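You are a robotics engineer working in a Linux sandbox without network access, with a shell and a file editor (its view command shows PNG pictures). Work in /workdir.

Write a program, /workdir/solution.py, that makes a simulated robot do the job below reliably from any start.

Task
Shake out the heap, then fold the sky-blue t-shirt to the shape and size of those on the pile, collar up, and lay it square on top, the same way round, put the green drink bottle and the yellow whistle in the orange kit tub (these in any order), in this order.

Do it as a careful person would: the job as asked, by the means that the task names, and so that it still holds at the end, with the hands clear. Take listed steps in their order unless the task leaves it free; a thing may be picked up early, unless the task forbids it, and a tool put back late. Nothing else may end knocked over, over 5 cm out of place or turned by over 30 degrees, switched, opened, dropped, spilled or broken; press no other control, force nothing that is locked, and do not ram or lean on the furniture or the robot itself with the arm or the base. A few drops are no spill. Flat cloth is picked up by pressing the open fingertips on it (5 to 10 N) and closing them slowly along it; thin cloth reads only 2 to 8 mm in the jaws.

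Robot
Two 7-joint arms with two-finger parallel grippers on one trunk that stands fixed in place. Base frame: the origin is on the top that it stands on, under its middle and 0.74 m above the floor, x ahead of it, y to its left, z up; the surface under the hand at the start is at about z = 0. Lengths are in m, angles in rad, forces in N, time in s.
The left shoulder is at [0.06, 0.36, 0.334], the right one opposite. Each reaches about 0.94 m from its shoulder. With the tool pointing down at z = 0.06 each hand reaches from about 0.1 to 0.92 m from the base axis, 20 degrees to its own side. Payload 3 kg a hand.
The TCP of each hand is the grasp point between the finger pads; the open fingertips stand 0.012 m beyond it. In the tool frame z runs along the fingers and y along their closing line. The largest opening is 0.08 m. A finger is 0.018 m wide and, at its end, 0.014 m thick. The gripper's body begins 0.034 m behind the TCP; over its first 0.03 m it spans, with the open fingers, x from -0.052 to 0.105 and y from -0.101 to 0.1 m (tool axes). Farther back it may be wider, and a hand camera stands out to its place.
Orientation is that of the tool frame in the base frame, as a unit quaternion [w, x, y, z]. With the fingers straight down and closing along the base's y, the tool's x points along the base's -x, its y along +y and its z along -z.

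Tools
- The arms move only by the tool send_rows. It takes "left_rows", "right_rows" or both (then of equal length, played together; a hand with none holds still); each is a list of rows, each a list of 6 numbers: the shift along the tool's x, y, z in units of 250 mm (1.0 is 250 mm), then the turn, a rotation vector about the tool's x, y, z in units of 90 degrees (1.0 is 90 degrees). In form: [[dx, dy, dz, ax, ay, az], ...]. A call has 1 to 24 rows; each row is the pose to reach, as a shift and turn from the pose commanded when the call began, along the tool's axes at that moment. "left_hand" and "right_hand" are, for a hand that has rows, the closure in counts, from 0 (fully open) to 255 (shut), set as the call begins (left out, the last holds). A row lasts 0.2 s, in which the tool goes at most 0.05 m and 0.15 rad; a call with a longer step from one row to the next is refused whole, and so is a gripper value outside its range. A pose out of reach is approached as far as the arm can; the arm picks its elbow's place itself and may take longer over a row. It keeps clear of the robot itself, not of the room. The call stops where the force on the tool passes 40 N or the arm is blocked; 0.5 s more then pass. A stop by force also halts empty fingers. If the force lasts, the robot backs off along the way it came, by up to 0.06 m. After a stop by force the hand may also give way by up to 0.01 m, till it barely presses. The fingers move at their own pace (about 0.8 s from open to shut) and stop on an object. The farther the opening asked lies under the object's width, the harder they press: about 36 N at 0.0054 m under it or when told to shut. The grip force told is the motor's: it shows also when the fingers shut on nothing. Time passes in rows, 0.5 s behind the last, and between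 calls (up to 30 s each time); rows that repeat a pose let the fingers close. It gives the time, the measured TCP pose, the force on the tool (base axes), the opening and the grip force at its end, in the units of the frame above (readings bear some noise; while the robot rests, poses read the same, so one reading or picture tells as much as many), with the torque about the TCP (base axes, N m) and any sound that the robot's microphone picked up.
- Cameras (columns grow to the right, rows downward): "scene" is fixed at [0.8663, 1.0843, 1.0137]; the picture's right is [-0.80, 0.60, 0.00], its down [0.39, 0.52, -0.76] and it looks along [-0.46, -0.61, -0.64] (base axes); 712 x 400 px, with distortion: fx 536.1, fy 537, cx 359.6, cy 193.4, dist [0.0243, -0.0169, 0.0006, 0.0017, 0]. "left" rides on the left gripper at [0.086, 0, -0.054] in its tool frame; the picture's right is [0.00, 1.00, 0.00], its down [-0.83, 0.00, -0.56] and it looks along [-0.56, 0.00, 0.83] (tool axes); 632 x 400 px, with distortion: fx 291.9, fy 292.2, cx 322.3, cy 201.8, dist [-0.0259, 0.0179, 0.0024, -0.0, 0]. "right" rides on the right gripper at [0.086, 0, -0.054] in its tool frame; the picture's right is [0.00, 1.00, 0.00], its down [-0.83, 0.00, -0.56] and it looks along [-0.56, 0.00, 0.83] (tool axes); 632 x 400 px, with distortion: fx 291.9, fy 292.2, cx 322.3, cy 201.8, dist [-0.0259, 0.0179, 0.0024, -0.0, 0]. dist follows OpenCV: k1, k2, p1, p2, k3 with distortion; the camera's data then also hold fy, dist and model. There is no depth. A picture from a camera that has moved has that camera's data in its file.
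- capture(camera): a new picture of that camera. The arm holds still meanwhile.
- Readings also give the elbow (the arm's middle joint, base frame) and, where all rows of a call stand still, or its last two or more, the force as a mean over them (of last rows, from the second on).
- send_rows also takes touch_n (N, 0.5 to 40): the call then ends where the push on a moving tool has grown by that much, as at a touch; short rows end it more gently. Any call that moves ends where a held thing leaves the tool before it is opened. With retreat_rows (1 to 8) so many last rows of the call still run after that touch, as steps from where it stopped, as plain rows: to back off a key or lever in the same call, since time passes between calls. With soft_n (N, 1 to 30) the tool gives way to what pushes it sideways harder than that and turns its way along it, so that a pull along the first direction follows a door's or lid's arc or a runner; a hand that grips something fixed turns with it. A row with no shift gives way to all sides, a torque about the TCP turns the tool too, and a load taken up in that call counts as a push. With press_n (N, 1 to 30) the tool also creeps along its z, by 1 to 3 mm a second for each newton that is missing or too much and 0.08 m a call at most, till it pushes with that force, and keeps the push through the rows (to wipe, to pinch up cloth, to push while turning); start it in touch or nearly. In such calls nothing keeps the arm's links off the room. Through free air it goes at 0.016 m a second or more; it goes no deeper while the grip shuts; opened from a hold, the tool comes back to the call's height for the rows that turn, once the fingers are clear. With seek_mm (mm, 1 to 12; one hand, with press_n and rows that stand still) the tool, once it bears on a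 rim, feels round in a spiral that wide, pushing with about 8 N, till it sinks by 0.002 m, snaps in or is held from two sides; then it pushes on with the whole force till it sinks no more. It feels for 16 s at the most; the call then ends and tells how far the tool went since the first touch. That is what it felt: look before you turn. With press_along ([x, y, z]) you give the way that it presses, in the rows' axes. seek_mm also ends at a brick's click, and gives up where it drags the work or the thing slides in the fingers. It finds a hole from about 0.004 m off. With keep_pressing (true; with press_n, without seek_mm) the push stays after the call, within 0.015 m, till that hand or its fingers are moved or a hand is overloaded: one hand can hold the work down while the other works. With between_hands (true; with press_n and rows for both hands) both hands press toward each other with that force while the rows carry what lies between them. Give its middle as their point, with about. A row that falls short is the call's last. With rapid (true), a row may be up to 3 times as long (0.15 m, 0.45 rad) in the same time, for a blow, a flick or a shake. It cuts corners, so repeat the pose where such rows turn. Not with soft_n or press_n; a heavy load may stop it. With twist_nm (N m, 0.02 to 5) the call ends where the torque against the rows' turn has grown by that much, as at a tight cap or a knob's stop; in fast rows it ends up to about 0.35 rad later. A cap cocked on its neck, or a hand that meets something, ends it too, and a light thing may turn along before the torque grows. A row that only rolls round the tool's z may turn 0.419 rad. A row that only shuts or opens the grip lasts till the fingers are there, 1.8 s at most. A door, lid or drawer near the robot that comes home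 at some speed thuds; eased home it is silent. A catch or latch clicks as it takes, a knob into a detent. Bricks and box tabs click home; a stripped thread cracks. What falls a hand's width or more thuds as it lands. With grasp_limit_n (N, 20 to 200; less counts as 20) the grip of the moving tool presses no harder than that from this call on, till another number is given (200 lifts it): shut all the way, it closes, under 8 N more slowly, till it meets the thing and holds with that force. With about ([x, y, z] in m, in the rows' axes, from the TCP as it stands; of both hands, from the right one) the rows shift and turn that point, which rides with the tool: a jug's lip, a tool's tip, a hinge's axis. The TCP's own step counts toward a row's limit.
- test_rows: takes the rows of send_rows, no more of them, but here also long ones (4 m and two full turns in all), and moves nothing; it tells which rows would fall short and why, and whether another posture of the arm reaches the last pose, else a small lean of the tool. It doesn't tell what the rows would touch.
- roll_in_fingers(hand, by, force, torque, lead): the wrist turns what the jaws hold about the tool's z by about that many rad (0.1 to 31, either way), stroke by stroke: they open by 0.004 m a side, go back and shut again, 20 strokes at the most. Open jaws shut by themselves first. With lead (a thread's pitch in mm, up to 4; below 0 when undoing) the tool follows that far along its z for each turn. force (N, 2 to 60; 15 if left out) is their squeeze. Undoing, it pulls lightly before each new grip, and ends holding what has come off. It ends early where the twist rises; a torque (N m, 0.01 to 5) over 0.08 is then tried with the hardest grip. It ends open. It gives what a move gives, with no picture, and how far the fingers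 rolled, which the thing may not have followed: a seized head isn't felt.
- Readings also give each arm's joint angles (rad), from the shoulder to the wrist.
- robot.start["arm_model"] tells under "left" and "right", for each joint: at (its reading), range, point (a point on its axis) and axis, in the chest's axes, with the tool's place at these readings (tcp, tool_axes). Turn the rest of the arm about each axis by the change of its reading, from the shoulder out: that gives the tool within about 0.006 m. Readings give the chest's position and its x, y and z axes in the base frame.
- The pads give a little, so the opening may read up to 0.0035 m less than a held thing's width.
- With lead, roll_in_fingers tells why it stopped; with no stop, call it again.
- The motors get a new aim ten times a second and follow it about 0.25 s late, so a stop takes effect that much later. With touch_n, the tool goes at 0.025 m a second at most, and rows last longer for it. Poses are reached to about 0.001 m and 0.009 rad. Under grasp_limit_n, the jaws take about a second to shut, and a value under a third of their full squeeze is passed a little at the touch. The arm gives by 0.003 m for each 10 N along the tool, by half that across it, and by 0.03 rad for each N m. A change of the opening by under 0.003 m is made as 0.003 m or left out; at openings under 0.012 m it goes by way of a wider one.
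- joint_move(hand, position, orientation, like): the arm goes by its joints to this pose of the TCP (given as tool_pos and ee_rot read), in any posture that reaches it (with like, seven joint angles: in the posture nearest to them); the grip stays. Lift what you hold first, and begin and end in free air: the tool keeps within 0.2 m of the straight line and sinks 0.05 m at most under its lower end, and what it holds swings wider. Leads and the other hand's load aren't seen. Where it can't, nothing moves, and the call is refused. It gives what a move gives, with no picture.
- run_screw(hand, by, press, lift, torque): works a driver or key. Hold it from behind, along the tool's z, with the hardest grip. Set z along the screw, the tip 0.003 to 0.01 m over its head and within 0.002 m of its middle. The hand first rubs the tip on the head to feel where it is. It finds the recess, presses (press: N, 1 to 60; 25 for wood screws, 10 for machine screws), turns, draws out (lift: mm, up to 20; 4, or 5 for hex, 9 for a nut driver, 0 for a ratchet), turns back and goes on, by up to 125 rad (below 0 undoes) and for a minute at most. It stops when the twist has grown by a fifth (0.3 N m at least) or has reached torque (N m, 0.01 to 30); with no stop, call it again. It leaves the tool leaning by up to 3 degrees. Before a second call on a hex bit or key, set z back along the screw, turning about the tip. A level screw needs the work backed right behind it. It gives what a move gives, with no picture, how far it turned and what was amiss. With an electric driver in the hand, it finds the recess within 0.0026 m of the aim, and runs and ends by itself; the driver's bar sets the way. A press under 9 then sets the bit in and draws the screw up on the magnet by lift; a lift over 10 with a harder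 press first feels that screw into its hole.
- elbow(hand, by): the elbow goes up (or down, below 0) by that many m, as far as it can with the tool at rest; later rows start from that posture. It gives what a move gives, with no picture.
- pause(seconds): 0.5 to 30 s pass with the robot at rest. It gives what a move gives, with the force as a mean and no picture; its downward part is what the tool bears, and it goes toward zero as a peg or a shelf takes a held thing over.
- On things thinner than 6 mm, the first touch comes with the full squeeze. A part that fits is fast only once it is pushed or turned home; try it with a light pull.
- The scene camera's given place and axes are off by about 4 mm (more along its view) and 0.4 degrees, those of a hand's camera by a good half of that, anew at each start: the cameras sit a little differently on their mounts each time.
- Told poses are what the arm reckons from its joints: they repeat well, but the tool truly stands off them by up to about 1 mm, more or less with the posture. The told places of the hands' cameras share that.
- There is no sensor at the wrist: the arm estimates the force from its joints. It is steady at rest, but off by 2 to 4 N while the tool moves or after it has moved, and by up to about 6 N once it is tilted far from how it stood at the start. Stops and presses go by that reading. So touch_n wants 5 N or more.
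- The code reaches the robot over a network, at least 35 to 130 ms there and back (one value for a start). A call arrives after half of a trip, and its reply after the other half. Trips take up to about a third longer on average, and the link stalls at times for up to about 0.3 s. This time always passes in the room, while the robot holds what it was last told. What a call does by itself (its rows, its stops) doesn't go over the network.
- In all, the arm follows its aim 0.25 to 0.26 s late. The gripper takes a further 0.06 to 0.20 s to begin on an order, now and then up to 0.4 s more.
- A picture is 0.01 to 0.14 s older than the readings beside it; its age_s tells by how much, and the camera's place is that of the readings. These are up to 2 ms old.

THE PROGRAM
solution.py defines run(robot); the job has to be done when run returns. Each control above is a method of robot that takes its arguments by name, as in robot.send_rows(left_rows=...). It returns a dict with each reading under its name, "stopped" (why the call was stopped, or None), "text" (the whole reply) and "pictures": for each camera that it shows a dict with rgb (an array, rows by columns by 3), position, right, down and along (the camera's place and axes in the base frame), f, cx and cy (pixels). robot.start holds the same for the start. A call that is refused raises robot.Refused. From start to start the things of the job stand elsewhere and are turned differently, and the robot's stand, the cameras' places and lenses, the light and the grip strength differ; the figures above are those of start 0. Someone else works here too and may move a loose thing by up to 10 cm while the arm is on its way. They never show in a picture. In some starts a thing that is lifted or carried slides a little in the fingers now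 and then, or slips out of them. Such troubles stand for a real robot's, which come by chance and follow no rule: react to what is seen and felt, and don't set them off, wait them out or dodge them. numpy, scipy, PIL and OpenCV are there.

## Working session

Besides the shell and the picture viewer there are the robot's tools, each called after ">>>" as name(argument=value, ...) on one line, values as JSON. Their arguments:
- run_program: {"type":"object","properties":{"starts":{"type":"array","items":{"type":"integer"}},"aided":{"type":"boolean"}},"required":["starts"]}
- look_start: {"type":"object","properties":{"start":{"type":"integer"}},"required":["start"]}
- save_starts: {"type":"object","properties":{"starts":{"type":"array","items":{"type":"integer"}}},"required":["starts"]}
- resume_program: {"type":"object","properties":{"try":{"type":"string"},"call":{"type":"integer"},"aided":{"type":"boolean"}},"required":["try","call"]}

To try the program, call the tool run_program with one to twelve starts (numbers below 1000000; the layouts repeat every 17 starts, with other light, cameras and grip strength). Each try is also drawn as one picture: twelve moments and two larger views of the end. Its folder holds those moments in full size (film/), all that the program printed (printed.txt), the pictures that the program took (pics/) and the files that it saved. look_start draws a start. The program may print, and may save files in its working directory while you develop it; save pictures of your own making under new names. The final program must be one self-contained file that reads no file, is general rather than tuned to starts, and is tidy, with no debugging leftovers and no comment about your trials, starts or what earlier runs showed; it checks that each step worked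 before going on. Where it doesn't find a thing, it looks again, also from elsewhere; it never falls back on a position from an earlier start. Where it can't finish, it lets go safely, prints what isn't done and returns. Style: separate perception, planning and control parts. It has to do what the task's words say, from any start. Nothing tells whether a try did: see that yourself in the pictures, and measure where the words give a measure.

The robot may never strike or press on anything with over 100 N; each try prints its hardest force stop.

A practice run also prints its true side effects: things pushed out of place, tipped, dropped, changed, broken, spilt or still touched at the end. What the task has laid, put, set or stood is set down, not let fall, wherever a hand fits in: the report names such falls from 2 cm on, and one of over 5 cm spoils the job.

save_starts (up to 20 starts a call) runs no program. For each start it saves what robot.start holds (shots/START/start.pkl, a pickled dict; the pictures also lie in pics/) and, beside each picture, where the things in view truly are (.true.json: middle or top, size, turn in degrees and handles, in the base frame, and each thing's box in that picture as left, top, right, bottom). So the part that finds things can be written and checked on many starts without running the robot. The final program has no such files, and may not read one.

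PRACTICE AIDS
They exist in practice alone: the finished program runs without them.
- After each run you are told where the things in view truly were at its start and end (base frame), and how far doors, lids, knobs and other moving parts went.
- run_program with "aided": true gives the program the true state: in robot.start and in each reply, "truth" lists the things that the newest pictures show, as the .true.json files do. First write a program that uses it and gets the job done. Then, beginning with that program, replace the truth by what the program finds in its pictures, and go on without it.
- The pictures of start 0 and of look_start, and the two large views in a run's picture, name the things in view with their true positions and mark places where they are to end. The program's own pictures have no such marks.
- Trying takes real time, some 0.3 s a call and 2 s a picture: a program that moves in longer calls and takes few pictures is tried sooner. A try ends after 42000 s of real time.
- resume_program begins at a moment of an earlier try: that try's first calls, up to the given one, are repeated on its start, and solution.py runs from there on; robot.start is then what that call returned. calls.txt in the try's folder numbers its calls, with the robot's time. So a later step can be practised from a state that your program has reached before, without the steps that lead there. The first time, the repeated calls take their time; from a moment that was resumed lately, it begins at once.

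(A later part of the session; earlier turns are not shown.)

```bash
cd /workdir; cat dev/src/1_perception.py dev/src/2_map.py dev/src/3_kit.py
```

```text
# =============================================================================
# Perception
# =============================================================================

# Where the open fingers show in a hand camera (normalised image coordinates, right half).
FINGER_IN_VIEW = np.array([[0.31, 0.19], [0.66, 0.19], [1.2, 0.70], [1.2, 0.9], [0.45, 0.9], [0.31, 0.58]])

# Materials by log(R/G) and log(B/G), both relative to the table's colour.
MATERIALS = {
    "table": lambda r, b: (np.abs(r) < 0.09) & (np.abs(b) < 0.13) & (r + 0.6 * b < 0.095),
    "white": lambda r, b: (r + 0.6 * b > 0.11) & (r > 0) & (r < 0.2) & (b > 0.03) & (b < 0.32),
    "shirt": lambda r, b: (b - r > 0.36) & (r < -0.1) & (b > 0.1),
    "wood": lambda r, b: (r > 0.1) & (r < 0.47) & (b < 0.05) & (b > -0.45),
    "orange": lambda r, b: (r > 0.47) & (b < -0.22),
    "yellow": lambda r, b: (r > 0.02) & (r < 0.40) & (b < -0.52),
    "green": lambda r, b: (r < -0.3) & (b < -0.25),
}


class View:
    """A picture of a hand camera, with the camera's model and its colour cast taken out."""

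    def __init__(self, picture, cast=None):
        self.origin = np.array(picture["position"], float)
        u, _, vt = np.linalg.svd(np.array([picture[k] for k in ("right", "down", "along")], float))
        self.axes = u @ vt
        self.focal = np.array([picture["f"], picture.get("fy", picture["f"])])
        self.centre = np.array([picture["cx"], picture["cy"]])
        self.distortion = np.array(picture.get("dist", [0] * 5), float)
        self.rgb = cv2.GaussianBlur(np.asarray(picture["rgb"], np.float32), (0, 0), 0.8)
        clear = np.ones(self.rgb.shape[:2], np.uint8)
        for side in (-1, 1):
            cv2.fillPoly(clear, [np.int32(FINGER_IN_VIEW * [side, 1] * self.focal + self.centre)], 0)
        self.clear = clear
        self.cast = self._table_colour() if cast is None else cast

    def _table_colour(self):
        """The commonest colour of the surface in front of the robot, as log(R/G) and log(B/G)."""
        top = TopView(self, (0.40, self.origin[1] / 2), (0.24, 0.32), 0.0, 0.006, cast=np.zeros(2))
        colours = np.column_stack([top.red[top.seen], top.blue[top.seen]])
        cast = np.median(colours, axis=0)
        for radius in (0.2, 0.08):
            cast = np.median(colours[np.linalg.norm(colours - cast, axis=1) < radius], axis=0)
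        return cast

    def project(self, points):
        """Pixels of points; those behind the camera fall far outside the picture."""
        local = (np.asarray(points, float) - self.origin) @ self.axes.T
        x, y = (local[..., k] / np.maximum(local[..., 2], 1e-3) for k in (0, 1))
        k1, k2, p1, p2, k3 = self.distortion
        r2 = np.minimum(x * x + y * y, 2.5)
        gain = 1 + r2 * (k1 + r2 * (k2 + r2 * k3))
        bent = np.stack([x * gain + 2 * p1 * x * y + p2 * (r2 + 2 * x * x),
                         y * gain + p1 * (r2 + 2 * y * y) + 2 * p2 * x * y], -1)
        return np.where(local[..., 2:] > 0.01, bent * self.focal + self.centre, -1e4)

    def top(self, centre, half, z=0.0, cell=0.0015):
        return TopView(self, centre, (half, half), z, cell, self.cast)


class TopView:
    """A picture laid onto the level plane at height z; rows run along x, columns along y."""

    def __init__(self, view, centre, half, z, cell, cast):
        self.cell, self.z = cell, z
        self.corner = np.asarray(centre, float)[:2] - half
        shape = np.round(2 * np.asarray(half) / cell).astype(int)
        self.xy = self.corner + cell * np.moveaxis(np.indices(shape), 0, -1)
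        pixels = view.project(np.dstack([self.xy, np.full(shape, z)])).astype(np.float32)
        self.seen = cv2.remap(view.clear, pixels, None, cv2.INTER_NEAREST) > 0
        level = np.log(cv2.remap(view.rgb, pixels, None, cv2.INTER_LINEAR, borderMode=cv2.BORDER_REPLICATE) + 6)
        self.light = level[..., 1]
        self.red = level[..., 0] - self.light - cast[0]
        self.blue = level[..., 2] - self.light - cast[1]

    def mask(self, material):
        return MATERIALS[material](self.red, self.blue) & self.seen

    def blob(self, mask, least_area, bridge=0.0, smooth=0.003):
        """The mask's chief patch near the middle, with its holes filled; None if it is too small."""
        mask = mask.astype(np.uint8)
        for operation, size in ((cv2.MORPH_OPEN, smooth), (cv2.MORPH_CLOSE, bridge)):
            width = 2 * int(size / self.cell / 2) + 1
            mask = cv2.morphologyEx(mask, operation, cv2.getStructuringElement(cv2.MORPH_ELLIPSE, (width, width)))
        labels, count = ndimage.label(mask)
        if count == 0:
            return None
        weight = 1 / (1 + (np.linalg.norm(self.xy - self.xy.mean((0, 1)), axis=-1) / 0.1) ** 4)
        patch = ndimage.binary_fill_holes(labels == 1 + np.argmax(np.bincount(labels.ravel(), weight.ravel())[1:]))
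        return Blob(self, patch) if patch.sum() * self.cell ** 2 >= least_area else None


class Blob:
    """A patch of a top view, with its outline running counter-clockwise."""

    SPACING = 0.002

    def __init__(self, top, patch):
        self.top, self.patch = top, patch
        self.points = top.xy[patch]
        self.area = len(self.points) * top.cell ** 2
        self.centre = self.points.mean(0)
        contours, _ = cv2.findContours(patch.astype(np.uint8), cv2.RETR_EXTERNAL, cv2.CHAIN_APPROX_NONE)
        edge = top.corner + top.cell * max(contours, key=len)[:, 0, ::-1].astype(float)
        if cv2.contourArea(np.float32(edge), oriented=True) < 0:
            edge = edge[::-1]
        self.outline = along_polygon(ndimage.gaussian_filter1d(edge, 1.0, axis=0, mode="wrap"), self.SPACING)
        self.whole = not (patch & ~ndimage.binary_erosion(top.seen, iterations=2)).any()

    def covers(self, points):
        cells = np.round((np.atleast_2d(points) - self.top.corner) / self.top.cell).astype(int)
        inside = ((cells >= 0) & (cells < self.patch.shape)).all(1)
        return inside & self.patch[tuple(np.where(inside[:, None], cells, 0).T)]

    def extreme(self, direction, near, radius):
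        """The outline's outermost point in a direction, among those near a place."""
        distance = np.linalg.norm(self.outline - near, axis=1)
        close = self.outline[distance <= max(radius, distance.min())]
        return close[np.argmax(close @ direction)]

    def corners(self, arm=0.02, least_turn=0.6):
        """Convex corners of the outline: (index, turn, inward direction)."""
        n = int(arm / self.SPACING)
        back, ahead = (np.roll(self.outline, k, 0) - self.outline for k in (n, -n))
        turn = wrap(np.arctan2(ahead[:, 1], ahead[:, 0]) - np.arctan2(-back[:, 1], -back[:, 0]))
        peaks = (turn > least_turn) & (turn == ndimage.maximum_filter1d(turn, 2 * n + 1, mode="wrap"))
        return [(i, turn[i], unit(unit(back[i]) + unit(ahead[i]))) for i in np.flatnonzero(peaks)]


Box = namedtuple("Box", "frame size")       # of a folded shirt: `along` points from the collar to the fold


def fit_outline(blob, polygon, guesses):
    """The frame that lays a polygon best onto a blob's outline, and the mean misfit."""
    model = along_polygon(polygon, 0.006)
    tree = cKDTree(blob.outline)

    def misfit(q):
        return tree.query(Frame(q[:2], q[2]).world(model))[0]

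    fits = [least_squares(misfit, np.r_[g.origin, g.angle], loss="soft_l1", f_scale=0.004,
                          x_scale=[1, 1, 5], diff_step=1e-3, max_nfev=25) for g in guesses]
    best = min(fits, key=lambda f: f.cost)
    return Frame(best.x[:2], wrap(best.x[2])), float(np.mean(misfit(best.x)))


def fit_box(blob, angle):
    """The rectangle whose sides follow a blob's edges: its frame (at the middle) and its size."""
    for band in (0.03, 0.012, 0.008):
        local = Frame(blob.centre, angle).local(blob.outline)
        low, high = np.percentile(local, [12, 88], axis=0)
        slopes, weights, edges = [], [], np.array([low, high])
        for k in (0, 1):
            inner = np.abs(local[:, 1 - k] - (low + high)[1 - k] / 2) < 0.42 * (high - low)[1 - k]
            for end in (0, 1):
                side = local[inner & (np.abs(local[:, k] - edges[end, k]) < band)]
                if len(side) > 10:
                    edges[end, k] = np.median(side[:, k])
                    slopes.append(np.polyfit(side[:, 1 - k], side[:, k], 1)[0] * (2 * k - 1))
                    weights.append(len(side) ** 2)
        middle = Frame(blob.centre, angle).world(edges.mean(0))
        angle += np.average(slopes, weights=weights) if slopes else 0.0
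    return Frame(middle, wrap(angle)), edges[1] - edges[0]


def bounding_box(blob, angle):
    """Like `fit_box`, but round the blob's outermost points."""
    frame, _ = fit_box(blob, angle)
    low, high = np.percentile(frame.local(blob.outline), [1.5, 98.5], axis=0)
    return Box(frame.shifted(*(low + high) / 2), high - low)


def edge_point(blob, frame, axis, sign, level):
    """The outermost point of a blob along a frame's axis, where the other coordinate is `level`."""
    local = frame.local(blob.points)
    off = np.abs(local[:, 1 - axis] - level)
    row = local[off < off.min() + 0.004]
    point = row.mean(0)
    point[axis] = sign * np.max(sign * row[:, axis])
    return frame.world(point)


def long_axis(blob):
    (_, _), (w, h), degrees = cv2.minAreaRect(np.float32(blob.outline))
    return np.radians(degrees) + (0 if w > h else np.pi / 2)


# --- The shirt ---

def find_shirt(view, near, z=0.003):
    top = view.top(near, 0.42, z)
    return top.blob(top.mask("shirt"), 0.008, bridge=0.006)


def shows_print(shirt):
    """Whether the white number of the front can be seen."""
    inner = ndimage.binary_erosion(shirt.patch, iterations=6)
    pale = ndimage.binary_opening(inner & ~shirt.top.mask("shirt"), iterations=2)
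    return pale.sum() * shirt.top.cell ** 2 > 2e-4


def farthest_corners(shirt):
    """The two sharp corners that lie farthest apart, each as (point, inward direction)."""
    corners = shirt.corners(0.014, 0.3)

    def merit(pair):
        (i, turn_i, _), (j, turn_j, _) = pair
        return norm(shirt.outline[i] - shirt.outline[j]) + 0.025 * (min(turn_i, 1.3) + min(turn_j, 1.3))

    pair = max(((a, b) for k, a in enumerate(corners) for b in corners[:k]), key=merit)
    return [(shirt.outline[i], inward) for i, _, inward in pair]


def find_hem(shirt):
    """A straight edge as long as the hem with cloth behind it: its two corners, or None."""
    outline, count = shirt.outline, len(shirt.outline)
    corners = [i for i, _, _ in shirt.corners(0.03, 0.7)]
    best, best_merit = None, 0.0
    for i in corners:
        for j in corners:
            length = norm(outline[j] - outline[i])
            if not 0.27 < length < 0.36:
                continue
            edge = Frame((outline[i] + outline[j]) / 2, bearing(outline[j] - outline[i]) + np.pi / 2)
            bulge = np.abs(edge.local(outline[np.arange(i, i + (j - i) % count) % count])[:, 1]).max()
            if bulge > 0.035:
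                continue
            across, along = np.meshgrid(np.linspace(-0.13, 0.13, 9), np.linspace(0.04, 0.2, 7))
            filled = shirt.covers(edge.world(np.column_stack([across.ravel(), along.ravel()]))).mean()
            beside = shirt.covers(edge.world([[s * 0.2, v] for s in (-1, 1) for v in (0.03, 0.07, 0.11, 0.15)]))
            merit = 2 * filled - 0.6 * beside.mean() - 4 * bulge - 4 * abs(length - 2 * HEM_HALF) - 1.45
            if merit > best_merit:
                best, best_merit = (edge, outline[i], outline[j]), merit
    if best is None:
        return None
    edge = best[0]
    return [shirt.extreme(sign * edge.across - edge.along, corner, 0.03) for sign, corner in zip((-1, 1), best[1:])]


def hem_frame(corners):
    return Frame((corners[0] + corners[1]) / 2, bearing(corners[1] - corners[0]) + np.pi / 2)


def fit_flat_shirt(shirt, hem):
    """The frame of a shirt that lies flat, with its origin on the hem; None if it is not flat."""
    frame, misfit = fit_outline(shirt, SHIRT_OUTLINE, [hem])
    body = along_polygon(np.vstack([SHIRT_BODY, SHIRT_BODY[::-1] * [-1, 1]]), 0.01)
    return frame if misfit < 0.012 and shirt.covers(frame.world(body)).mean() > 0.95 else None


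def side_points(shirt, frame, side):
    """Where to take one side of the shirt: at its hem corner and at the tip of its sleeve."""
    corner = frame.local(shirt.extreme(side * frame.across - frame.along, frame.world([side * HEM_HALF, 0]), 0.06))
    tip = frame.local(shirt.extreme(side * frame.across + 0.2 * frame.along, frame.world([side * 0.2, 0.33]), 0.1))
    return [edge_point(shirt, frame, 0, side, along) for along in (corner[1] + CORNER_INSET, tip[1] - CORNER_INSET)]


# --- The pile ---

PILE_SHADE = np.array([0.006, 0.008])       # the rounded, shaded rim that does not show as white

def white_patch(top):
    """White cloth that lies on a wooden board."""
    bases = np.min([np.linalg.norm(top.xy - s, axis=-1) for s in SHOULDER.values()], axis=0) < 0.1
    pale = top.mask("white") & ~bases & (top.light > np.median(top.light[top.mask("table")]) - 0.1)
    return top.blob(pale, 0.012, bridge=0.008, smooth=0.009)


def find_pile(view, near):
    """The top shirt of the pile, if it is wholly in view."""
    blob = white_patch(view.top(near, 0.24, PILE_TOP - 0.012))
    if blob is None or not blob.whole:
        return None
    frame, size = bounding_box(blob, long_axis(blob))
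    if not (0.15 < size[0] < 0.24 and 0.18 < size[1] < 0.29):
        return None
    # The neckline shows as a dark seam near one end.
    light = blob.top.light
    seams = np.maximum(cv2.GaussianBlur(light, (0, 0), 7) - cv2.GaussianBlur(light, (0, 0), 1.5), 0)
    across, along = np.moveaxis(frame.local(blob.top.xy), -1, 0)
    middle = (np.abs(across) < 0.05) & ndimage.binary_erosion(blob.patch, iterations=4)
    darkness = [np.mean(seams[middle & (np.abs(along - end * (size[1] / 2 - 0.045)) < 0.035)] ** 2) for end in (-1, 1)]
    return Box(Frame(frame.origin, wrap(frame.angle + np.pi * (darkness[1] > darkness[0]))), size + PILE_SHADE)


# --- The table and what stands on it ---

class TableMap:
    """What covers each cell of the table, and how far each cell is from obstacles."""

    CELL = 0.005
    MIDDLE, HALF = np.array([0.35, 0.0]), np.array([0.6, 1.0])
    KINDS = ("unseen", "other", "table", "shirt", "wood", "white", "orange", "yellow", "green")

    def __init__(self, views):
        tops = [TopView(v, self.MIDDLE, self.HALF, 0.0, self.CELL, v.cast) for v in views]
        self.xy = tops[0].xy
        self.kind = np.zeros(self.xy.shape[:2], int)
        nearest = np.full(self.kind.shape, np.inf)
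        for view, top in zip(views, tops):
            slant = np.where(top.seen, np.linalg.norm(self.xy - view.origin[:2], axis=-1), np.inf)
            kind = np.ones_like(self.kind)
            for number, name in enumerate(self.KINDS[2:], 2):
                kind[top.mask(name)] = number
            self.kind = np.where(slant < nearest, kind, self.kind)
            nearest = np.minimum(nearest, slant)

        surface = self.patch(self.of("table"), 0.1)
        if surface is None:
            raise Trouble("the table top is not in view")
        self.low, self.high = self.xy[surface].min(0), self.xy[surface].max(0)
        self.low[0] = min(self.low[0], 0.0)
        self.middle = np.array([0.43, np.clip((self.low[1] + self.high[1]) / 2, -0.06, 0.06)])
        self.on_table = ((self.xy >= self.low) & (self.xy <= self.high)).all(-1)
        self.robot = np.min([np.linalg.norm(self.xy - s, axis=-1) - 0.1 for s in SHOULDER.values()]
                            + [np.linalg.norm(self.xy, axis=-1) - 0.06], axis=0) < 0

        # Whatever stands beside the table may be tall.
        beside = (self.xy[..., 1] < self.low[1] - 0.05) | (self.xy[..., 1] > self.high[1] + 0.05)
        things = self.on_table & ndimage.binary_opening(~self.of("unseen", "table", "shirt"), iterations=2)
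        raised = self.on_table & ndimage.binary_opening(self.of("white", "orange", "green"))
        self.cloth_room = self._distance(things | self.robot | ~self.on_table)
        self.finger_room = self._distance(things | self.robot | beside)
        self.hand_room = self._distance(ndimage.binary_dilation(raised) | self.robot | beside)

    def _distance(self, blocked):
        return (ndimage.distance_transform_edt(~blocked) - ndimage.distance_transform_edt(blocked)) * self.CELL

    def of(self, *names):
        return np.isin(self.kind, [self.KINDS.index(name) for name in names])

    def patch(self, mask, least_area):
        labels, count = ndimage.label(ndimage.binary_opening(mask))
        sizes = np.bincount(labels.ravel())[1:] * self.CELL ** 2
        return labels == 1 + np.argmax(sizes) if count and sizes.max() >= least_area else None

    def spot(self, material, least_area):
        """Roughly where a thing of that material is, or None."""
        patch = self.patch(self.of(material) & self.on_table & ~self.robot, least_area)
        return None if patch is None else self.xy[patch].mean(0)

    def room(self, field, points):
        cells = np.round((np.asarray(points)[..., :2] - self.xy[0, 0]) / self.CELL).astype(int)
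        return field[np.clip(cells[..., 0], 0, field.shape[0] - 1), np.clip(cells[..., 1], 0, field.shape[1] - 1)]

    def hand_clearance(self, points, yaw):
        """How far the body of a hand at table level stays from all that stands higher than it."""
        heading, closing = toward(yaw), toward(yaw + np.pi / 2)
        return np.min([self.room(self.hand_room, points + a * heading + b * closing) - radius
                       for a, b, radius in HAND_BODY], axis=0)


# --- The kit ---

# `frame` has its origin where the thing is grasped, at height z, and `along` toward cap or mouthpiece.
Item = namedtuple("Item", "frame z standing")
RING = toward(np.linspace(0, 2 * np.pi, 24, endpoint=False)).T


def fit_solid(view, blob, solid, guesses):
    """The frame in which a solid (points: across, along, z) shows the blob's hull, and the misfit."""
    seen = (blob.outline @ RING.T).max(0)
    scale = ((view.origin[2] - blob.top.z) / (view.origin[2] - solid[:, 2]))[:, None]

    def misfit(q):
        shown = view.origin[:2] + scale * (Frame(q[:2], q[2]).world(solid[:, :2]) - view.origin[:2])
        return (shown @ RING.T).max(0) - seen

    best = min((least_squares(misfit, np.r_[blob.centre, angle], loss="soft_l1", f_scale=0.002, x_scale=[1, 1, 10])
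                for angle in guesses), key=lambda fit: fit.cost)
    return Frame(best.x[:2], wrap(best.x[2])), float(np.mean(np.abs(best.fun)))


def find_tub(view, near):
    """The tub's frame; `along` runs its long way."""
    top = view.top(near, 0.24, TUB_RIM)
    blob = top.blob(top.mask("orange"), 0.008, bridge=0.012, smooth=0.004)
    if blob is None or not blob.whole:
        return None
    corners = rectangle(TUB_SIZE[1] / 2 - 0.012, 0.012 - TUB_SIZE[0] / 2, TUB_SIZE[0] / 2 - 0.012)
    rim = (corners[:, None] + 0.012 * RING).reshape(-1, 2)
    solid = np.array([at(p, z) for p in rim for z in (TUB_FLOOR, TUB_RIM)])
    frame, misfit = fit_solid(view, blob, solid, [long_axis(blob)])
    return frame if misfit < 0.005 else None


def support_under(view, point):
    """The height of what a standing thing stands on: the table or a board."""
    top = view.top(point, 0.045, BOARD_TOP)
    return BOARD_TOP if top.mask("wood").sum() > 0.35 * top.mask("table").sum() else 0.0


def find_bottle(view, near):
    top = view.top(near, 0.24, 0.05)
    green = top.mask("green")
    close = ndimage.distance_transform_edt(~ndimage.binary_opening(green)) * top.cell < 0.06
    blob = top.blob(green | (top.mask("white") & close), 0.002, bridge=0.008, smooth=0.005)
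    if blob is None or not blob.whole or (green & blob.patch).sum() * top.cell ** 2 < 1e-4:
        return None
    rings = np.array([[*(radius * spoke), height] for height, radius in BOTTLE_PROFILE for spoke in RING])
    upright, upright_misfit = fit_solid(view, blob, rings + [0, 0, BOARD_TOP / 2], [0.0])
    lying, lying_misfit = fit_solid(view, blob, rings[:, [0, 2, 1]] + [0, -BOTTLE_MIDDLE, BOTTLE_RADIUS],
                                    long_axis(blob) + np.array([0, np.pi]))
    if min(upright_misfit, lying_misfit) > 0.008:
        return None
    if upright_misfit < lying_misfit:
        return Item(Frame(upright.origin, 0.0), support_under(view, upright.origin) + BOTTLE_CAP, True)
    return Item(lying, BOTTLE_RADIUS, False)


def find_whistle(view, near):
    top = view.top(near, 0.22, 0.016, 0.001)
    blob = top.blob(top.mask("yellow"), 2.5e-4, bridge=0.004, smooth=0.004)
    if blob is None or not blob.whole:
        return None
    depth = ndimage.distance_transform_edt(blob.patch)
    chamber = top.xy[depth > 0.85 * depth.max()].mean(0)
    axis = np.linalg.eigh(np.cov(blob.points.T))[1][:, 1]
    return Item(Frame(chamber, bearing(axis * np.sign(axis @ (blob.centre - chamber) + 1e-9))), 0.016, False)


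def shows_at(view, point, z, materials):
    """Whether a picture shows one of the materials at a place."""
    top = view.top(point, 0.006, z, 0.001)
    return np.any([top.mask(material) for material in materials], axis=0).mean() > 0.5
```

```bash
cd /workdir; cat dev/spy.py; cat dev/kin.py; cat solution.py; ls runs | tail -20; nproc
```

```text
"""Practice harness: logs every call, with the true state when there is one."""
import sys,time,os,re,traceback,inspect,pickle
import numpy as np
np.set_printoptions(precision=3,suppress=True,linewidth=200)
def start_no(): return int(re.search(r'start(\d+)',os.getcwd()).group(1))
LIMIT=[None]
class Spy:
    def __init__(s,robot,limit=None):
        s.r=robot; s.start=robot.start; s.Refused=robot.Refused; s.n=0; s.t0=time.time(); s.truth={}; s.shown=None; s.limit=limit; s.hist=[]; s.calls=[('start',{},{k:v for k,v in robot.start.items() if k not in ('pictures','truth')})]
        s.see(robot.start)
    def see(s,r):
        for t in r.get('truth') or []: s.truth[t['name']]=t
    def __getattr__(s,name):
        f=getattr(s.r,name)
        def call(**kw):
            who='/'.join(fr.function for fr in inspect.stack(0)[1:6][::-1] if fr.function not in ('move','go','<lambda>','<listcomp>','inspect','_search','run','_over'))
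            if LIMIT[0] and time.time()-s.t0>LIMIT[0]: raise TimeoutError('practice time limit')
            r=f(**kw); s.n+=1; s.see(r); s.calls.append((name,kw,{k:v for k,v in r.items() if k not in ('pictures','truth')})); pickle.dump(s.calls,open('calls.pkl','wb'))
            if name=='capture': print(f'[{s.n}] capture {kw["camera"]} {who}')
            elif 'left_tool_pos' in r:
                hs=[h for h in ('left','right') if h+'_rows' in kw or kw.get('hand')==h]
                print(f"[{s.n}] {who} t={r['t']} real={time.time()-s.t0:.0f} "+' '.join(f"{h[0].upper()}={np.array(r[h+'_tool_pos'])} F={np.round(r[h+'_force']).astype(int)} g={r[h+'_finger_gap']} q={' '.join('%.1f'%v for v in r[h+'_joint angles'][:3])}" for h in hs)+(f" STOP={r['stopped']}" if r['stopped'] else '')+(' '+name if name!='send_rows' else ''))
                extra=[x for x in r['text'].split('\n') if x and not x.startswith(('left_','right_','chest','t:','left joints','right joints','taken'))]
                if extra and not r['stopped']: print('     ',[e[:200] for e in extra])
            else: print(f'[{s.n}] {name}',r['text'][:200])
            sh=s.truth.get('sky-blue t-shirt')
            if sh:
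                line='h0 %s h1 %s s2 %s s3 %s n %s open %s top %s'%(*sh['own_corners'],sh.get('neck'),sh['lies_open'],sh['top_z'])
                if line!=s.shown and name!='capture': print('        ',line); s.shown=line
            if name=='capture': s.hist.append((s.n,dict(s.truth))); pickle.dump(s.hist,open('truth.pkl','wb'))
            return r
        return call
def logged(f):
    def run(robot):
        out=sys.stdout; sys.stdout=open('log.txt','w',buffering=1)
        try: f(Spy(robot)); msg='ok'
        except Exception: traceback.print_exc(file=sys.stdout); msg=traceback.format_exc()[-200:]
        sys.stdout=out; print(msg)
    return run
def tell(obj,name,fmt=lambda r:r):
    f=getattr(obj,name)
    def g(*a,**k):
        r=f(*a,**k); print('  >>',name,None if r is None else fmt(r)); return r
    setattr(obj,name,g)
import pickle, numpy as np
from scipy.spatial.transform import Rotation as Rot
A=np.array
def rod(a,t):
    K=A([[0,-a[2],a[1]],[a[2],0,-a[0]],[-a[1],a[0],0]]); return np.eye(3)+np.sin(t)*K+(1-np.cos(t))*K@K
class Kin:
    def __init__(s,m,chest=(0,0,0.334)):
        s.at=A(m['at']); s.lo,s.hi=A(m['range']).T; s.pt=A(m['point'])+chest; s.ax=A(m['axis']); s.ax/=np.linalg.norm(s.ax,axis=1)[:,None]
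        s.tcp=A(m['tcp'])+chest; u,_,v=np.linalg.svd(A(m['tool_axes']).T); s.R0=u@v
    def fk(s,q):
        R=np.eye(3); t=np.zeros(3); P=[];W=[]
        for i in range(7):
            P.append(R@s.pt[i]+t); W.append(R@s.ax[i])
            Q=rod(s.ax[i],q[i]-s.at[i]); t=t+R@(s.pt[i]-Q@s.pt[i]); R=R@Q
        return R@s.tcp+t,R@s.R0,A(P),A(W)
    def ik(s,p,R,q,it=60):
        q=A(q,float); mid=(s.lo+s.hi)/2; half=(s.hi-s.lo)/2
        for k in range(it):
            x,Q,P,W=s.fk(q); e=np.r_[p-x,0.3*Rot.from_matrix(R@Q.T).as_rotvec()]
            if np.linalg.norm(e)<3e-4 and k>3: break
            J=np.vstack([np.cross(W,x-P).T,0.3*W.T])
            free=np.ones(7)
            for _ in range(2):
                Jf=J*free; Ji=Jf.T@np.linalg.inv(Jf@Jf.T+1e-4*np.eye(6))
                u=(q-mid)/half; g=-0.3*u**7; g[2]-=0.05*q[2]
                dq=Ji@e+(np.eye(7)-Ji@Jf)@(g*free)*(k<10)
                free=free*~(((q>=s.hi-1e-6)&(dq>0))|((q<=s.lo+1e-6)&(dq<0)))
            dq*=min(1,0.3/np.abs(dq).max()+1e-9) if np.abs(dq).max()>0 else 1
            q=np.clip(q+dq,s.lo,s.hi)
        x,Q,_,_=s.fk(q)
        return q,np.linalg.norm(p-x),Rot.from_matrix(R@Q.T).magnitude()
def kins(s=0):
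    d=pickle.load(open(f'/workdir/shots/{s}/start.pkl','rb'))
    return {h:Kin(d['arm_model'][h]) for h in ('left','right')}
if __name__=='__main__':
    import sys; sys.path.insert(0,'/workdir/dev')
    from lib import down
    K=kins(0)['right']
    for pitch in (-0.6,-0.3,0,0.3,0.6,0.9):
        out=[]
        for z in (0.012,0.07,0.15,0.3,0.45,0.55,0.65):
            ok=[]
            for rs in (np.arange(0.5,1.0,0.01),np.arange(0.5,0.05,-0.01)):
                q=A([0,0.2,0,2.0,0,0.8,0.]); last=None
                for r in rs:
                    q,e,a=K.ik(A([0.06+r,-0.36,z]),down(0,pitch),q)
                    if e>0.002 or a>0.01: break
                    last=r
                ok.append(last)
            out.append('z%.2f:%s-%s'%(z,*['%.2f'%x if x else '--' for x in ok[::-1]]))
        print(pitch,' '.join(out))
import sys; sys.path.insert(0,'/workdir/dev')
from spy import *
import main as M, stub
@logged
def run(robot):
    LIMIT[0]=900
    arms=M.Arms(robot); eyes=M.Eyes(arms); kit=M.KitWork(arms,eyes)
    eyes.survey(); kit.park_bottle()
    W=M.ShirtWork(arms,eyes,eyes.pile())
    stub.rehearse(M,eyes,start_no()%2==0)
    mv=arms.move
    def move(ways,speed=M.STEADY,gap=None,**o):
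        ways={h:np.array(w,float) for h,w in ways.items()}
        for w in ways.values(): w[:,2]=np.maximum(w[:,2],0.125)
        return mv(ways,0.22 if 'touch_n' in o else speed,0.03)
    arms.move=move; arms.holds=lambda h:True; arms.force=lambda h:np.array([0,0,8.]); arms.gap=lambda h:0.004
    pic=arms.picture; n=[0]
    def picture(h):
        n[0]+=1
        return pic(h) if n[0]<2 else None
    arms.picture=picture
    W.stack(W.fold(*W.spread()))
009_start15
009_start2
009_start9
010_start1
010_start10
010_start12
010_start13
010_start14
010_start16
010_start2
010_start3
010_start5
010_start6
010_start7
010_start8
011_start13
011_start2
011_start5
011_start6
011_start7
2
```

```bash
cd /workdir; cut -c1-230 runs/011_start6/log.txt | grep -v '^         h0' | tail -45
```

```text
[44] fold/_turn_over/comb_off t=79.2 real=348 L=[0.28  0.037 0.145] F=[ 1  0 -1] g=0.0305 q=0.5 -0.1 0.5 R=[ 0.578 -0.045  0.145] F=[1 1 1] g=0.0302 q=0.5 0.4 0.1
[45] look/travel t=81.9 real=357 L=[0.371 0.461 0.33 ] F=[-1  0 -1] g=0.0305 q=-0.1 -0.7 -0.2 R=[ 0.519 -0.046  0.535] F=[1 1 0] g=0.0302 q=0.6 0.4 -0.1
[46] hover/travel t=84.7 real=367 L=[0.352 0.174 0.131] F=[ 0 -1  0] g=0.0305 q=0.4 -0.2 0.2 R=[0.652 0.094 0.13 ] F=[-2  1  0] g=0.0302 q=0.5 0.9 0.2
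[47] fold/_turn_over/pinch t=85.6 real=370 L=[0.352 0.174 0.125] F=[ 0 -1  1] g=0.0305 q=0.4 -0.1 0.2 R=[0.652 0.094 0.125] F=[-2  2  1] g=0.0302 q=0.5 0.9 0.2
[48] _turn_over/pinch/squeeze t=87.2 real=375 L=[0.344 0.159 0.126] F=[-1  0 -1] g=0.0305 q=0.4 -0.1 0.2 R=[0.644 0.079 0.125] F=[-2  1  2] g=0.0302 q=0.5 0.8 0.2
[49] fold/_turn_over t=89.3 real=382 L=[0.308 0.092 0.125] F=[ 0  0 -1] g=0.0305 q=0.5 -0.1 0.4 R=[ 0.538 -0.117  0.125] F=[-1  0  0] g=0.0302 q=0.2 0.3 0.2
[50] fold/_turn_over/comb_off t=90.9 real=386 L=[0.285 0.05  0.146] F=[ 1 -1  0] g=0.0305 q=0.5 -0.1 0.4 R=[ 0.515 -0.16   0.145] F=[1 0 2] g=0.0302 q=0.2 0.2 0.3
[51] look/travel t=93.7 real=393 L=[0.371 0.461 0.33 ] F=[ 0 -1  0] g=0.0305 q=-0.1 -0.7 -0.2 R=[ 0.519 -0.046  0.535] F=[0 1 1] g=0.0302 q=0.3 0.4 0.3
[52] hover/travel t=96.4 real=401 L=[ 0.634 -0.059  0.13 ] F=[0 0 0] g=0.0305 q=0.5 0.7 0.1 R=[ 0.558 -0.198  0.13 ] F=[-1 -2  2] g=0.0302 q=0.1 0.2 0.2
[53] fold/_turn_over/pinch t=97.3 real=403 L=[ 0.634 -0.058  0.125] F=[ 0  0 -1] g=0.0305 q=0.5 0.7 0.1 R=[ 0.558 -0.197  0.125] F=[-1 -2  2] g=0.0302 q=0.1 0.3 0.2
[54] _turn_over/pinch/squeeze t=98.9 real=407 L=[ 0.619 -0.05   0.125] F=[ 1 -1  0] g=0.0305 q=0.5 0.7 0.1 R=[ 0.543 -0.189  0.125] F=[0 2 0] g=0.0302 q=0.1 0.2 0.2
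[55] fold/_turn_over t=102.3 real=417 L=[0.334 0.103 0.126] F=[ 0 -2 -1] g=0.0305 q=0.5 -0.1 0.2 R=[ 0.259 -0.036  0.125] F=[0 0 2] g=0.0302 q=0.5 -0.1 0.6
[56] fold/_turn_over/comb_off t=103.9 real=421 L=[0.292 0.127 0.146] F=[-1 -1  1] g=0.0305 q=0.6 -0.3 0.2 R=[ 0.217 -0.012  0.144] F=[0 1 0] g=0.0302 q=0.6 -0.2 0.7
[57] look/travel t=106.7 real=428 L=[0.407 0.016 0.335] F=[0 1 0] g=0.0305 q=0.0 0.0 0.6 R=[ 0.37 -0.46  0.33] F=[0 2 2] g=0.0302 q=-0.3 -0.7 -0.0
  tow right [ 0.37 -0.09] [ 0.42 -0.38] [ 0.64 -0.52] angle err -0.2
[58] hover/travel t=109.3 real=436 R=[ 0.388 -0.126  0.201] F=[-1 -1  1] g=0.0302 q=0.3 -0.2 0.3
      ['right hand out of reach, approached as far as the arm can: row 6 (row 6: the arm would meet the other arm; short by 0.029 m and 0.087 rad)']
[59] hover/travel t=110.0 real=438 R=[ 0.388 -0.124  0.2  ] F=[-1 -1  0] g=0.0302 q=0.3 -0.2 0.4
      ['right hand out of reach, approached as far as the arm can: row 1 (row 1: the arm would meet the other arm; short by 0.009 m and 0.017 rad)']
[60] hover/travel t=111.6 real=442 R=[ 0.388 -0.124  0.2  ] F=[-1 -1  0] g=0.0302 q=0.3 -0.2 0.4
      ['right hand out of reach, approached as far as the arm can: row 1 (row 1: the arm would meet the other arm; short by 0.009 m and 0.035 rad)']
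Traceback (most recent call last):
  File "/workdir/dev/spy.py", line 36, in run
    try: f(Spy(robot)); msg='ok'
         ~^^^^^^^^^^^^
  File "solution.py", line 22, in run
    W.stack(W.fold(*W.spread()))
    ~~~~~~~^^^^^^^^^^^^^^^^^^^^^
  File "/workdir/dev/main.py", line 1352, in stack
    self._pull(hand, plan_pull(self.table, hand, package, lever, [0, 1], track, angles, heights),
    ~~~~~~~~~~^^^^^^^^^^^^^^^^^^^^^^^^^^^^^^^^^^^^^^^^^^^^^^^^^^^^^^^^^^^^^^^^^^^^^^^^^^^^^^^^^^^
  File "/workdir/dev/main.py", line 1381, in _pull
    if self.arms.pinch({hand: way[0]}, CARRY_GAP, {hand: inward}, 3, support):
       ~~~~~~~~~~~~~~~^^^^^^^^^^^^^^^^^^^^^^^^^^^^^^^^^^^^^^^^^^^^^^^^^^^^^^^
  File "/workdir/dev/main.py", line 1120, in pinch
    self.hover(starts, gap)
    ~~~~~~~~~~^^^^^^^^^^^^^
  File "/workdir/dev/main.py", line 1110, in hover
    self.travel({hand: np.r_[w[:2], max(w[2] + 0.09, 0.13), w[3:]] for hand, w in starts.items()}, gap)
    ~~~~~~~~~~~^^^^^^^^^^^^^^^^^^^^^^^^^^^^^^^^^^^^^^^^^^^^^^^^^^^^^^^^^^^^^^^^^^^^^^^^^^^^^^^^^^^^^^^^
  File "/workdir/dev/main.py", line 1068, in travel
    raise Trouble("the hands cannot get to where they are needed")
main.Trouble: the hands cannot get to where they are needed
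```

```bash
cd /workdir; cut -c1-230 runs/011_start13/log.txt | grep -v '^         h0' | tail -32; grep -c 'fall short\|fell short' runs/011_*/log.txt
```

```text
[98] spread/_shake_out/_hang_and_lay t=177.0 real=627 L=[ 0.244 -0.114  0.4  ] F=[-1  2 -1] g=0.0298 q=-0.3 -0.7 1.2 R=[ 0.675 -0.115  0.4  ] F=[0 0 0] g=0.0304 q=0.6 0.3 -0.2
[99] spread/_shake_out/_hang_and_lay t=178.1 real=631 L=[ 0.226 -0.114  0.4  ] F=[ 0  1 -1] g=0.0298 q=-0.3 -0.8 1.2 R=[ 0.694 -0.116  0.399] F=[-1  0  0] g=0.0304 q=0.4 0.4 -0.1
[100] spread/_shake_out/_hang_and_lay t=180.1 real=637 L=[ 0.226 -0.115  0.402] F=[ 0  2 -1] g=0.0298 q=-0.3 -0.8 1.2 R=[ 0.695 -0.116  0.49 ] F=[ 1  2 -1] g=0.0304 q=-0.1 0.6 0.7
      ['left hand out of reach, approached as far as the arm can: row 1 (row 1: the arm would meet the other arm; short by 0.089 m and 0.0 rad)']
[101] _shake_out/_hang_and_lay/set_down t=182.1 real=642 L=[ 0.226 -0.115  0.125] F=[-1  1  0] g=0.0298 q=-0.6 -0.7 1.9
[102] _shake_out/_hang_and_lay/set_down t=184.6 real=649 R=[ 0.694 -0.116  0.124] F=[ 0  1 -1] g=0.0304 q=-0.1 0.7 0.6
[103] set_down/let_go/squeeze t=185.6 real=651 L=[ 0.226 -0.116  0.125] F=[-1  0  0] g=0.0298 q=-0.6 -0.7 1.9 R=[ 0.694 -0.116  0.125] F=[ 0  1 -1] g=0.0304 q=-0.1 0.7 0.6
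[104] _hang_and_lay/set_down/let_go t=186.8 real=654 L=[ 0.226 -0.115  0.175] F=[-1  2  0] g=0.0298 q=-0.5 -0.7 1.7 R=[ 0.695 -0.116  0.174] F=[ 0  0 -1] g=0.0304 q=-0.1 0.7 0.6
[105] look/travel t=190.2 real=663 L=[0.369 0.46  0.329] F=[ 0  0 -1] g=0.0298 q=-0.6 -0.7 0.3 R=[ 0.533 -0.01   0.364] F=[0 0 1] g=0.0304 q=0.3 0.4 0.3
  lay at [ 0.46 -0.17] 90 left -1
[106] hover/travel t=193.7 real=673 L=[0.669 0.129 0.13 ] F=[-1  0  0] g=0.0298 q=-0.1 0.6 0.5 R=[ 0.318 -0.151  0.13 ] F=[-1  1  0] g=0.0304 q=0.4 -0.2 0.3
[107] _shake_out/_hang_and_lay/pinch t=194.6 real=675 L=[0.67  0.13  0.124] F=[-1  0  0] g=0.0298 q=-0.1 0.6 0.5 R=[ 0.318 -0.15   0.126] F=[0 1 0] g=0.0304 q=0.4 -0.2 0.3
[108] _hang_and_lay/pinch/squeeze t=196.0 real=679 L=[0.67  0.13  0.124] F=[-1  0  1] g=0.0298 q=-0.1 0.6 0.5 R=[ 0.318 -0.15   0.126] F=[0 1 0] g=0.0304 q=0.4 -0.2 0.3
[109] spread/_shake_out/_hang_and_lay t=200.3 real=693 L=[ 0.244 -0.115  0.401] F=[0 1 0] g=0.0298 q=-0.1 -0.4 1.1 R=[ 0.675 -0.115  0.399] F=[2 1 0] g=0.0304 q=0.5 0.3 -0.2
[110] spread/_shake_out/_hang_and_lay t=201.1 real=697 L=[ 0.235 -0.115  0.401] F=[1 0 0] g=0.0298 q=-0.1 -0.5 1.1 R=[ 0.695 -0.115  0.399] F=[1 0 0] g=0.0304 q=0.5 0.4 -0.2
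      ['left hand out of reach, approached as far as the arm can: row 1 (row 1: the arm would meet the other arm; short by 0.01 m and 0.0 rad)']
[111] spread/_shake_out/_hang_and_lay t=203.4 real=704 L=[ 0.235 -0.115  0.41 ] F=[ 1  1 -1] g=0.0298 q=-0.1 -0.5 1.1 R=[ 0.695 -0.115  0.489] F=[1 0 1] g=0.0304 q=-0.1 0.6 0.7
      ['left hand out of reach, approached as far as the arm can: row 1 (row 1: the arm would meet the other arm; short by 0.08 m and 0.0 rad)']
[112] _shake_out/_hang_and_lay/set_down t=205.4 real=710 L=[ 0.235 -0.114  0.125] F=[0 0 0] g=0.0298 q=-0.8 -0.5 2.1
[113] _shake_out/_hang_and_lay/set_down t=207.8 real=717 R=[ 0.694 -0.115  0.126] F=[1 1 0] g=0.0304 q=-0.1 0.8 0.6
[114] set_down/let_go/squeeze t=208.8 real=720 L=[ 0.235 -0.114  0.125] F=[0 0 0] g=0.0298 q=-0.8 -0.5 2.1 R=[ 0.695 -0.115  0.126] F=[1 1 0] g=0.0304 q=-0.1 0.7 0.6
[115] _hang_and_lay/set_down/let_go t=209.8 real=723 L=[ 0.235 -0.114  0.175] F=[-1  1 -1] g=0.0298 q=-0.7 -0.4 1.9 R=[ 0.695 -0.115  0.176] F=[2 0 0] g=0.0304 q=-0.2 0.7 0.6
Traceback (most recent call last):
  File "/workdir/dev/spy.py", line 36, in run
    try: f(Spy(robot)); msg='ok'
         ~^^^^^^^^^^^^
  File "solution.py", line 22, in run
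    W.stack(W.fold(*W.spread()))
                    ~~~~~~~~^^
  File "/workdir/dev/main.py", line 1251, in spread
    raise Trouble("the shirt does not come to lie flat")
main.Trouble: the shirt does not come to lie flat
runs/011_start13/log.txt:0
runs/011_start2/log.txt:0
runs/011_start5/log.txt:0
runs/011_start6/log.txt:0
runs/011_start7/log.txt:0
```

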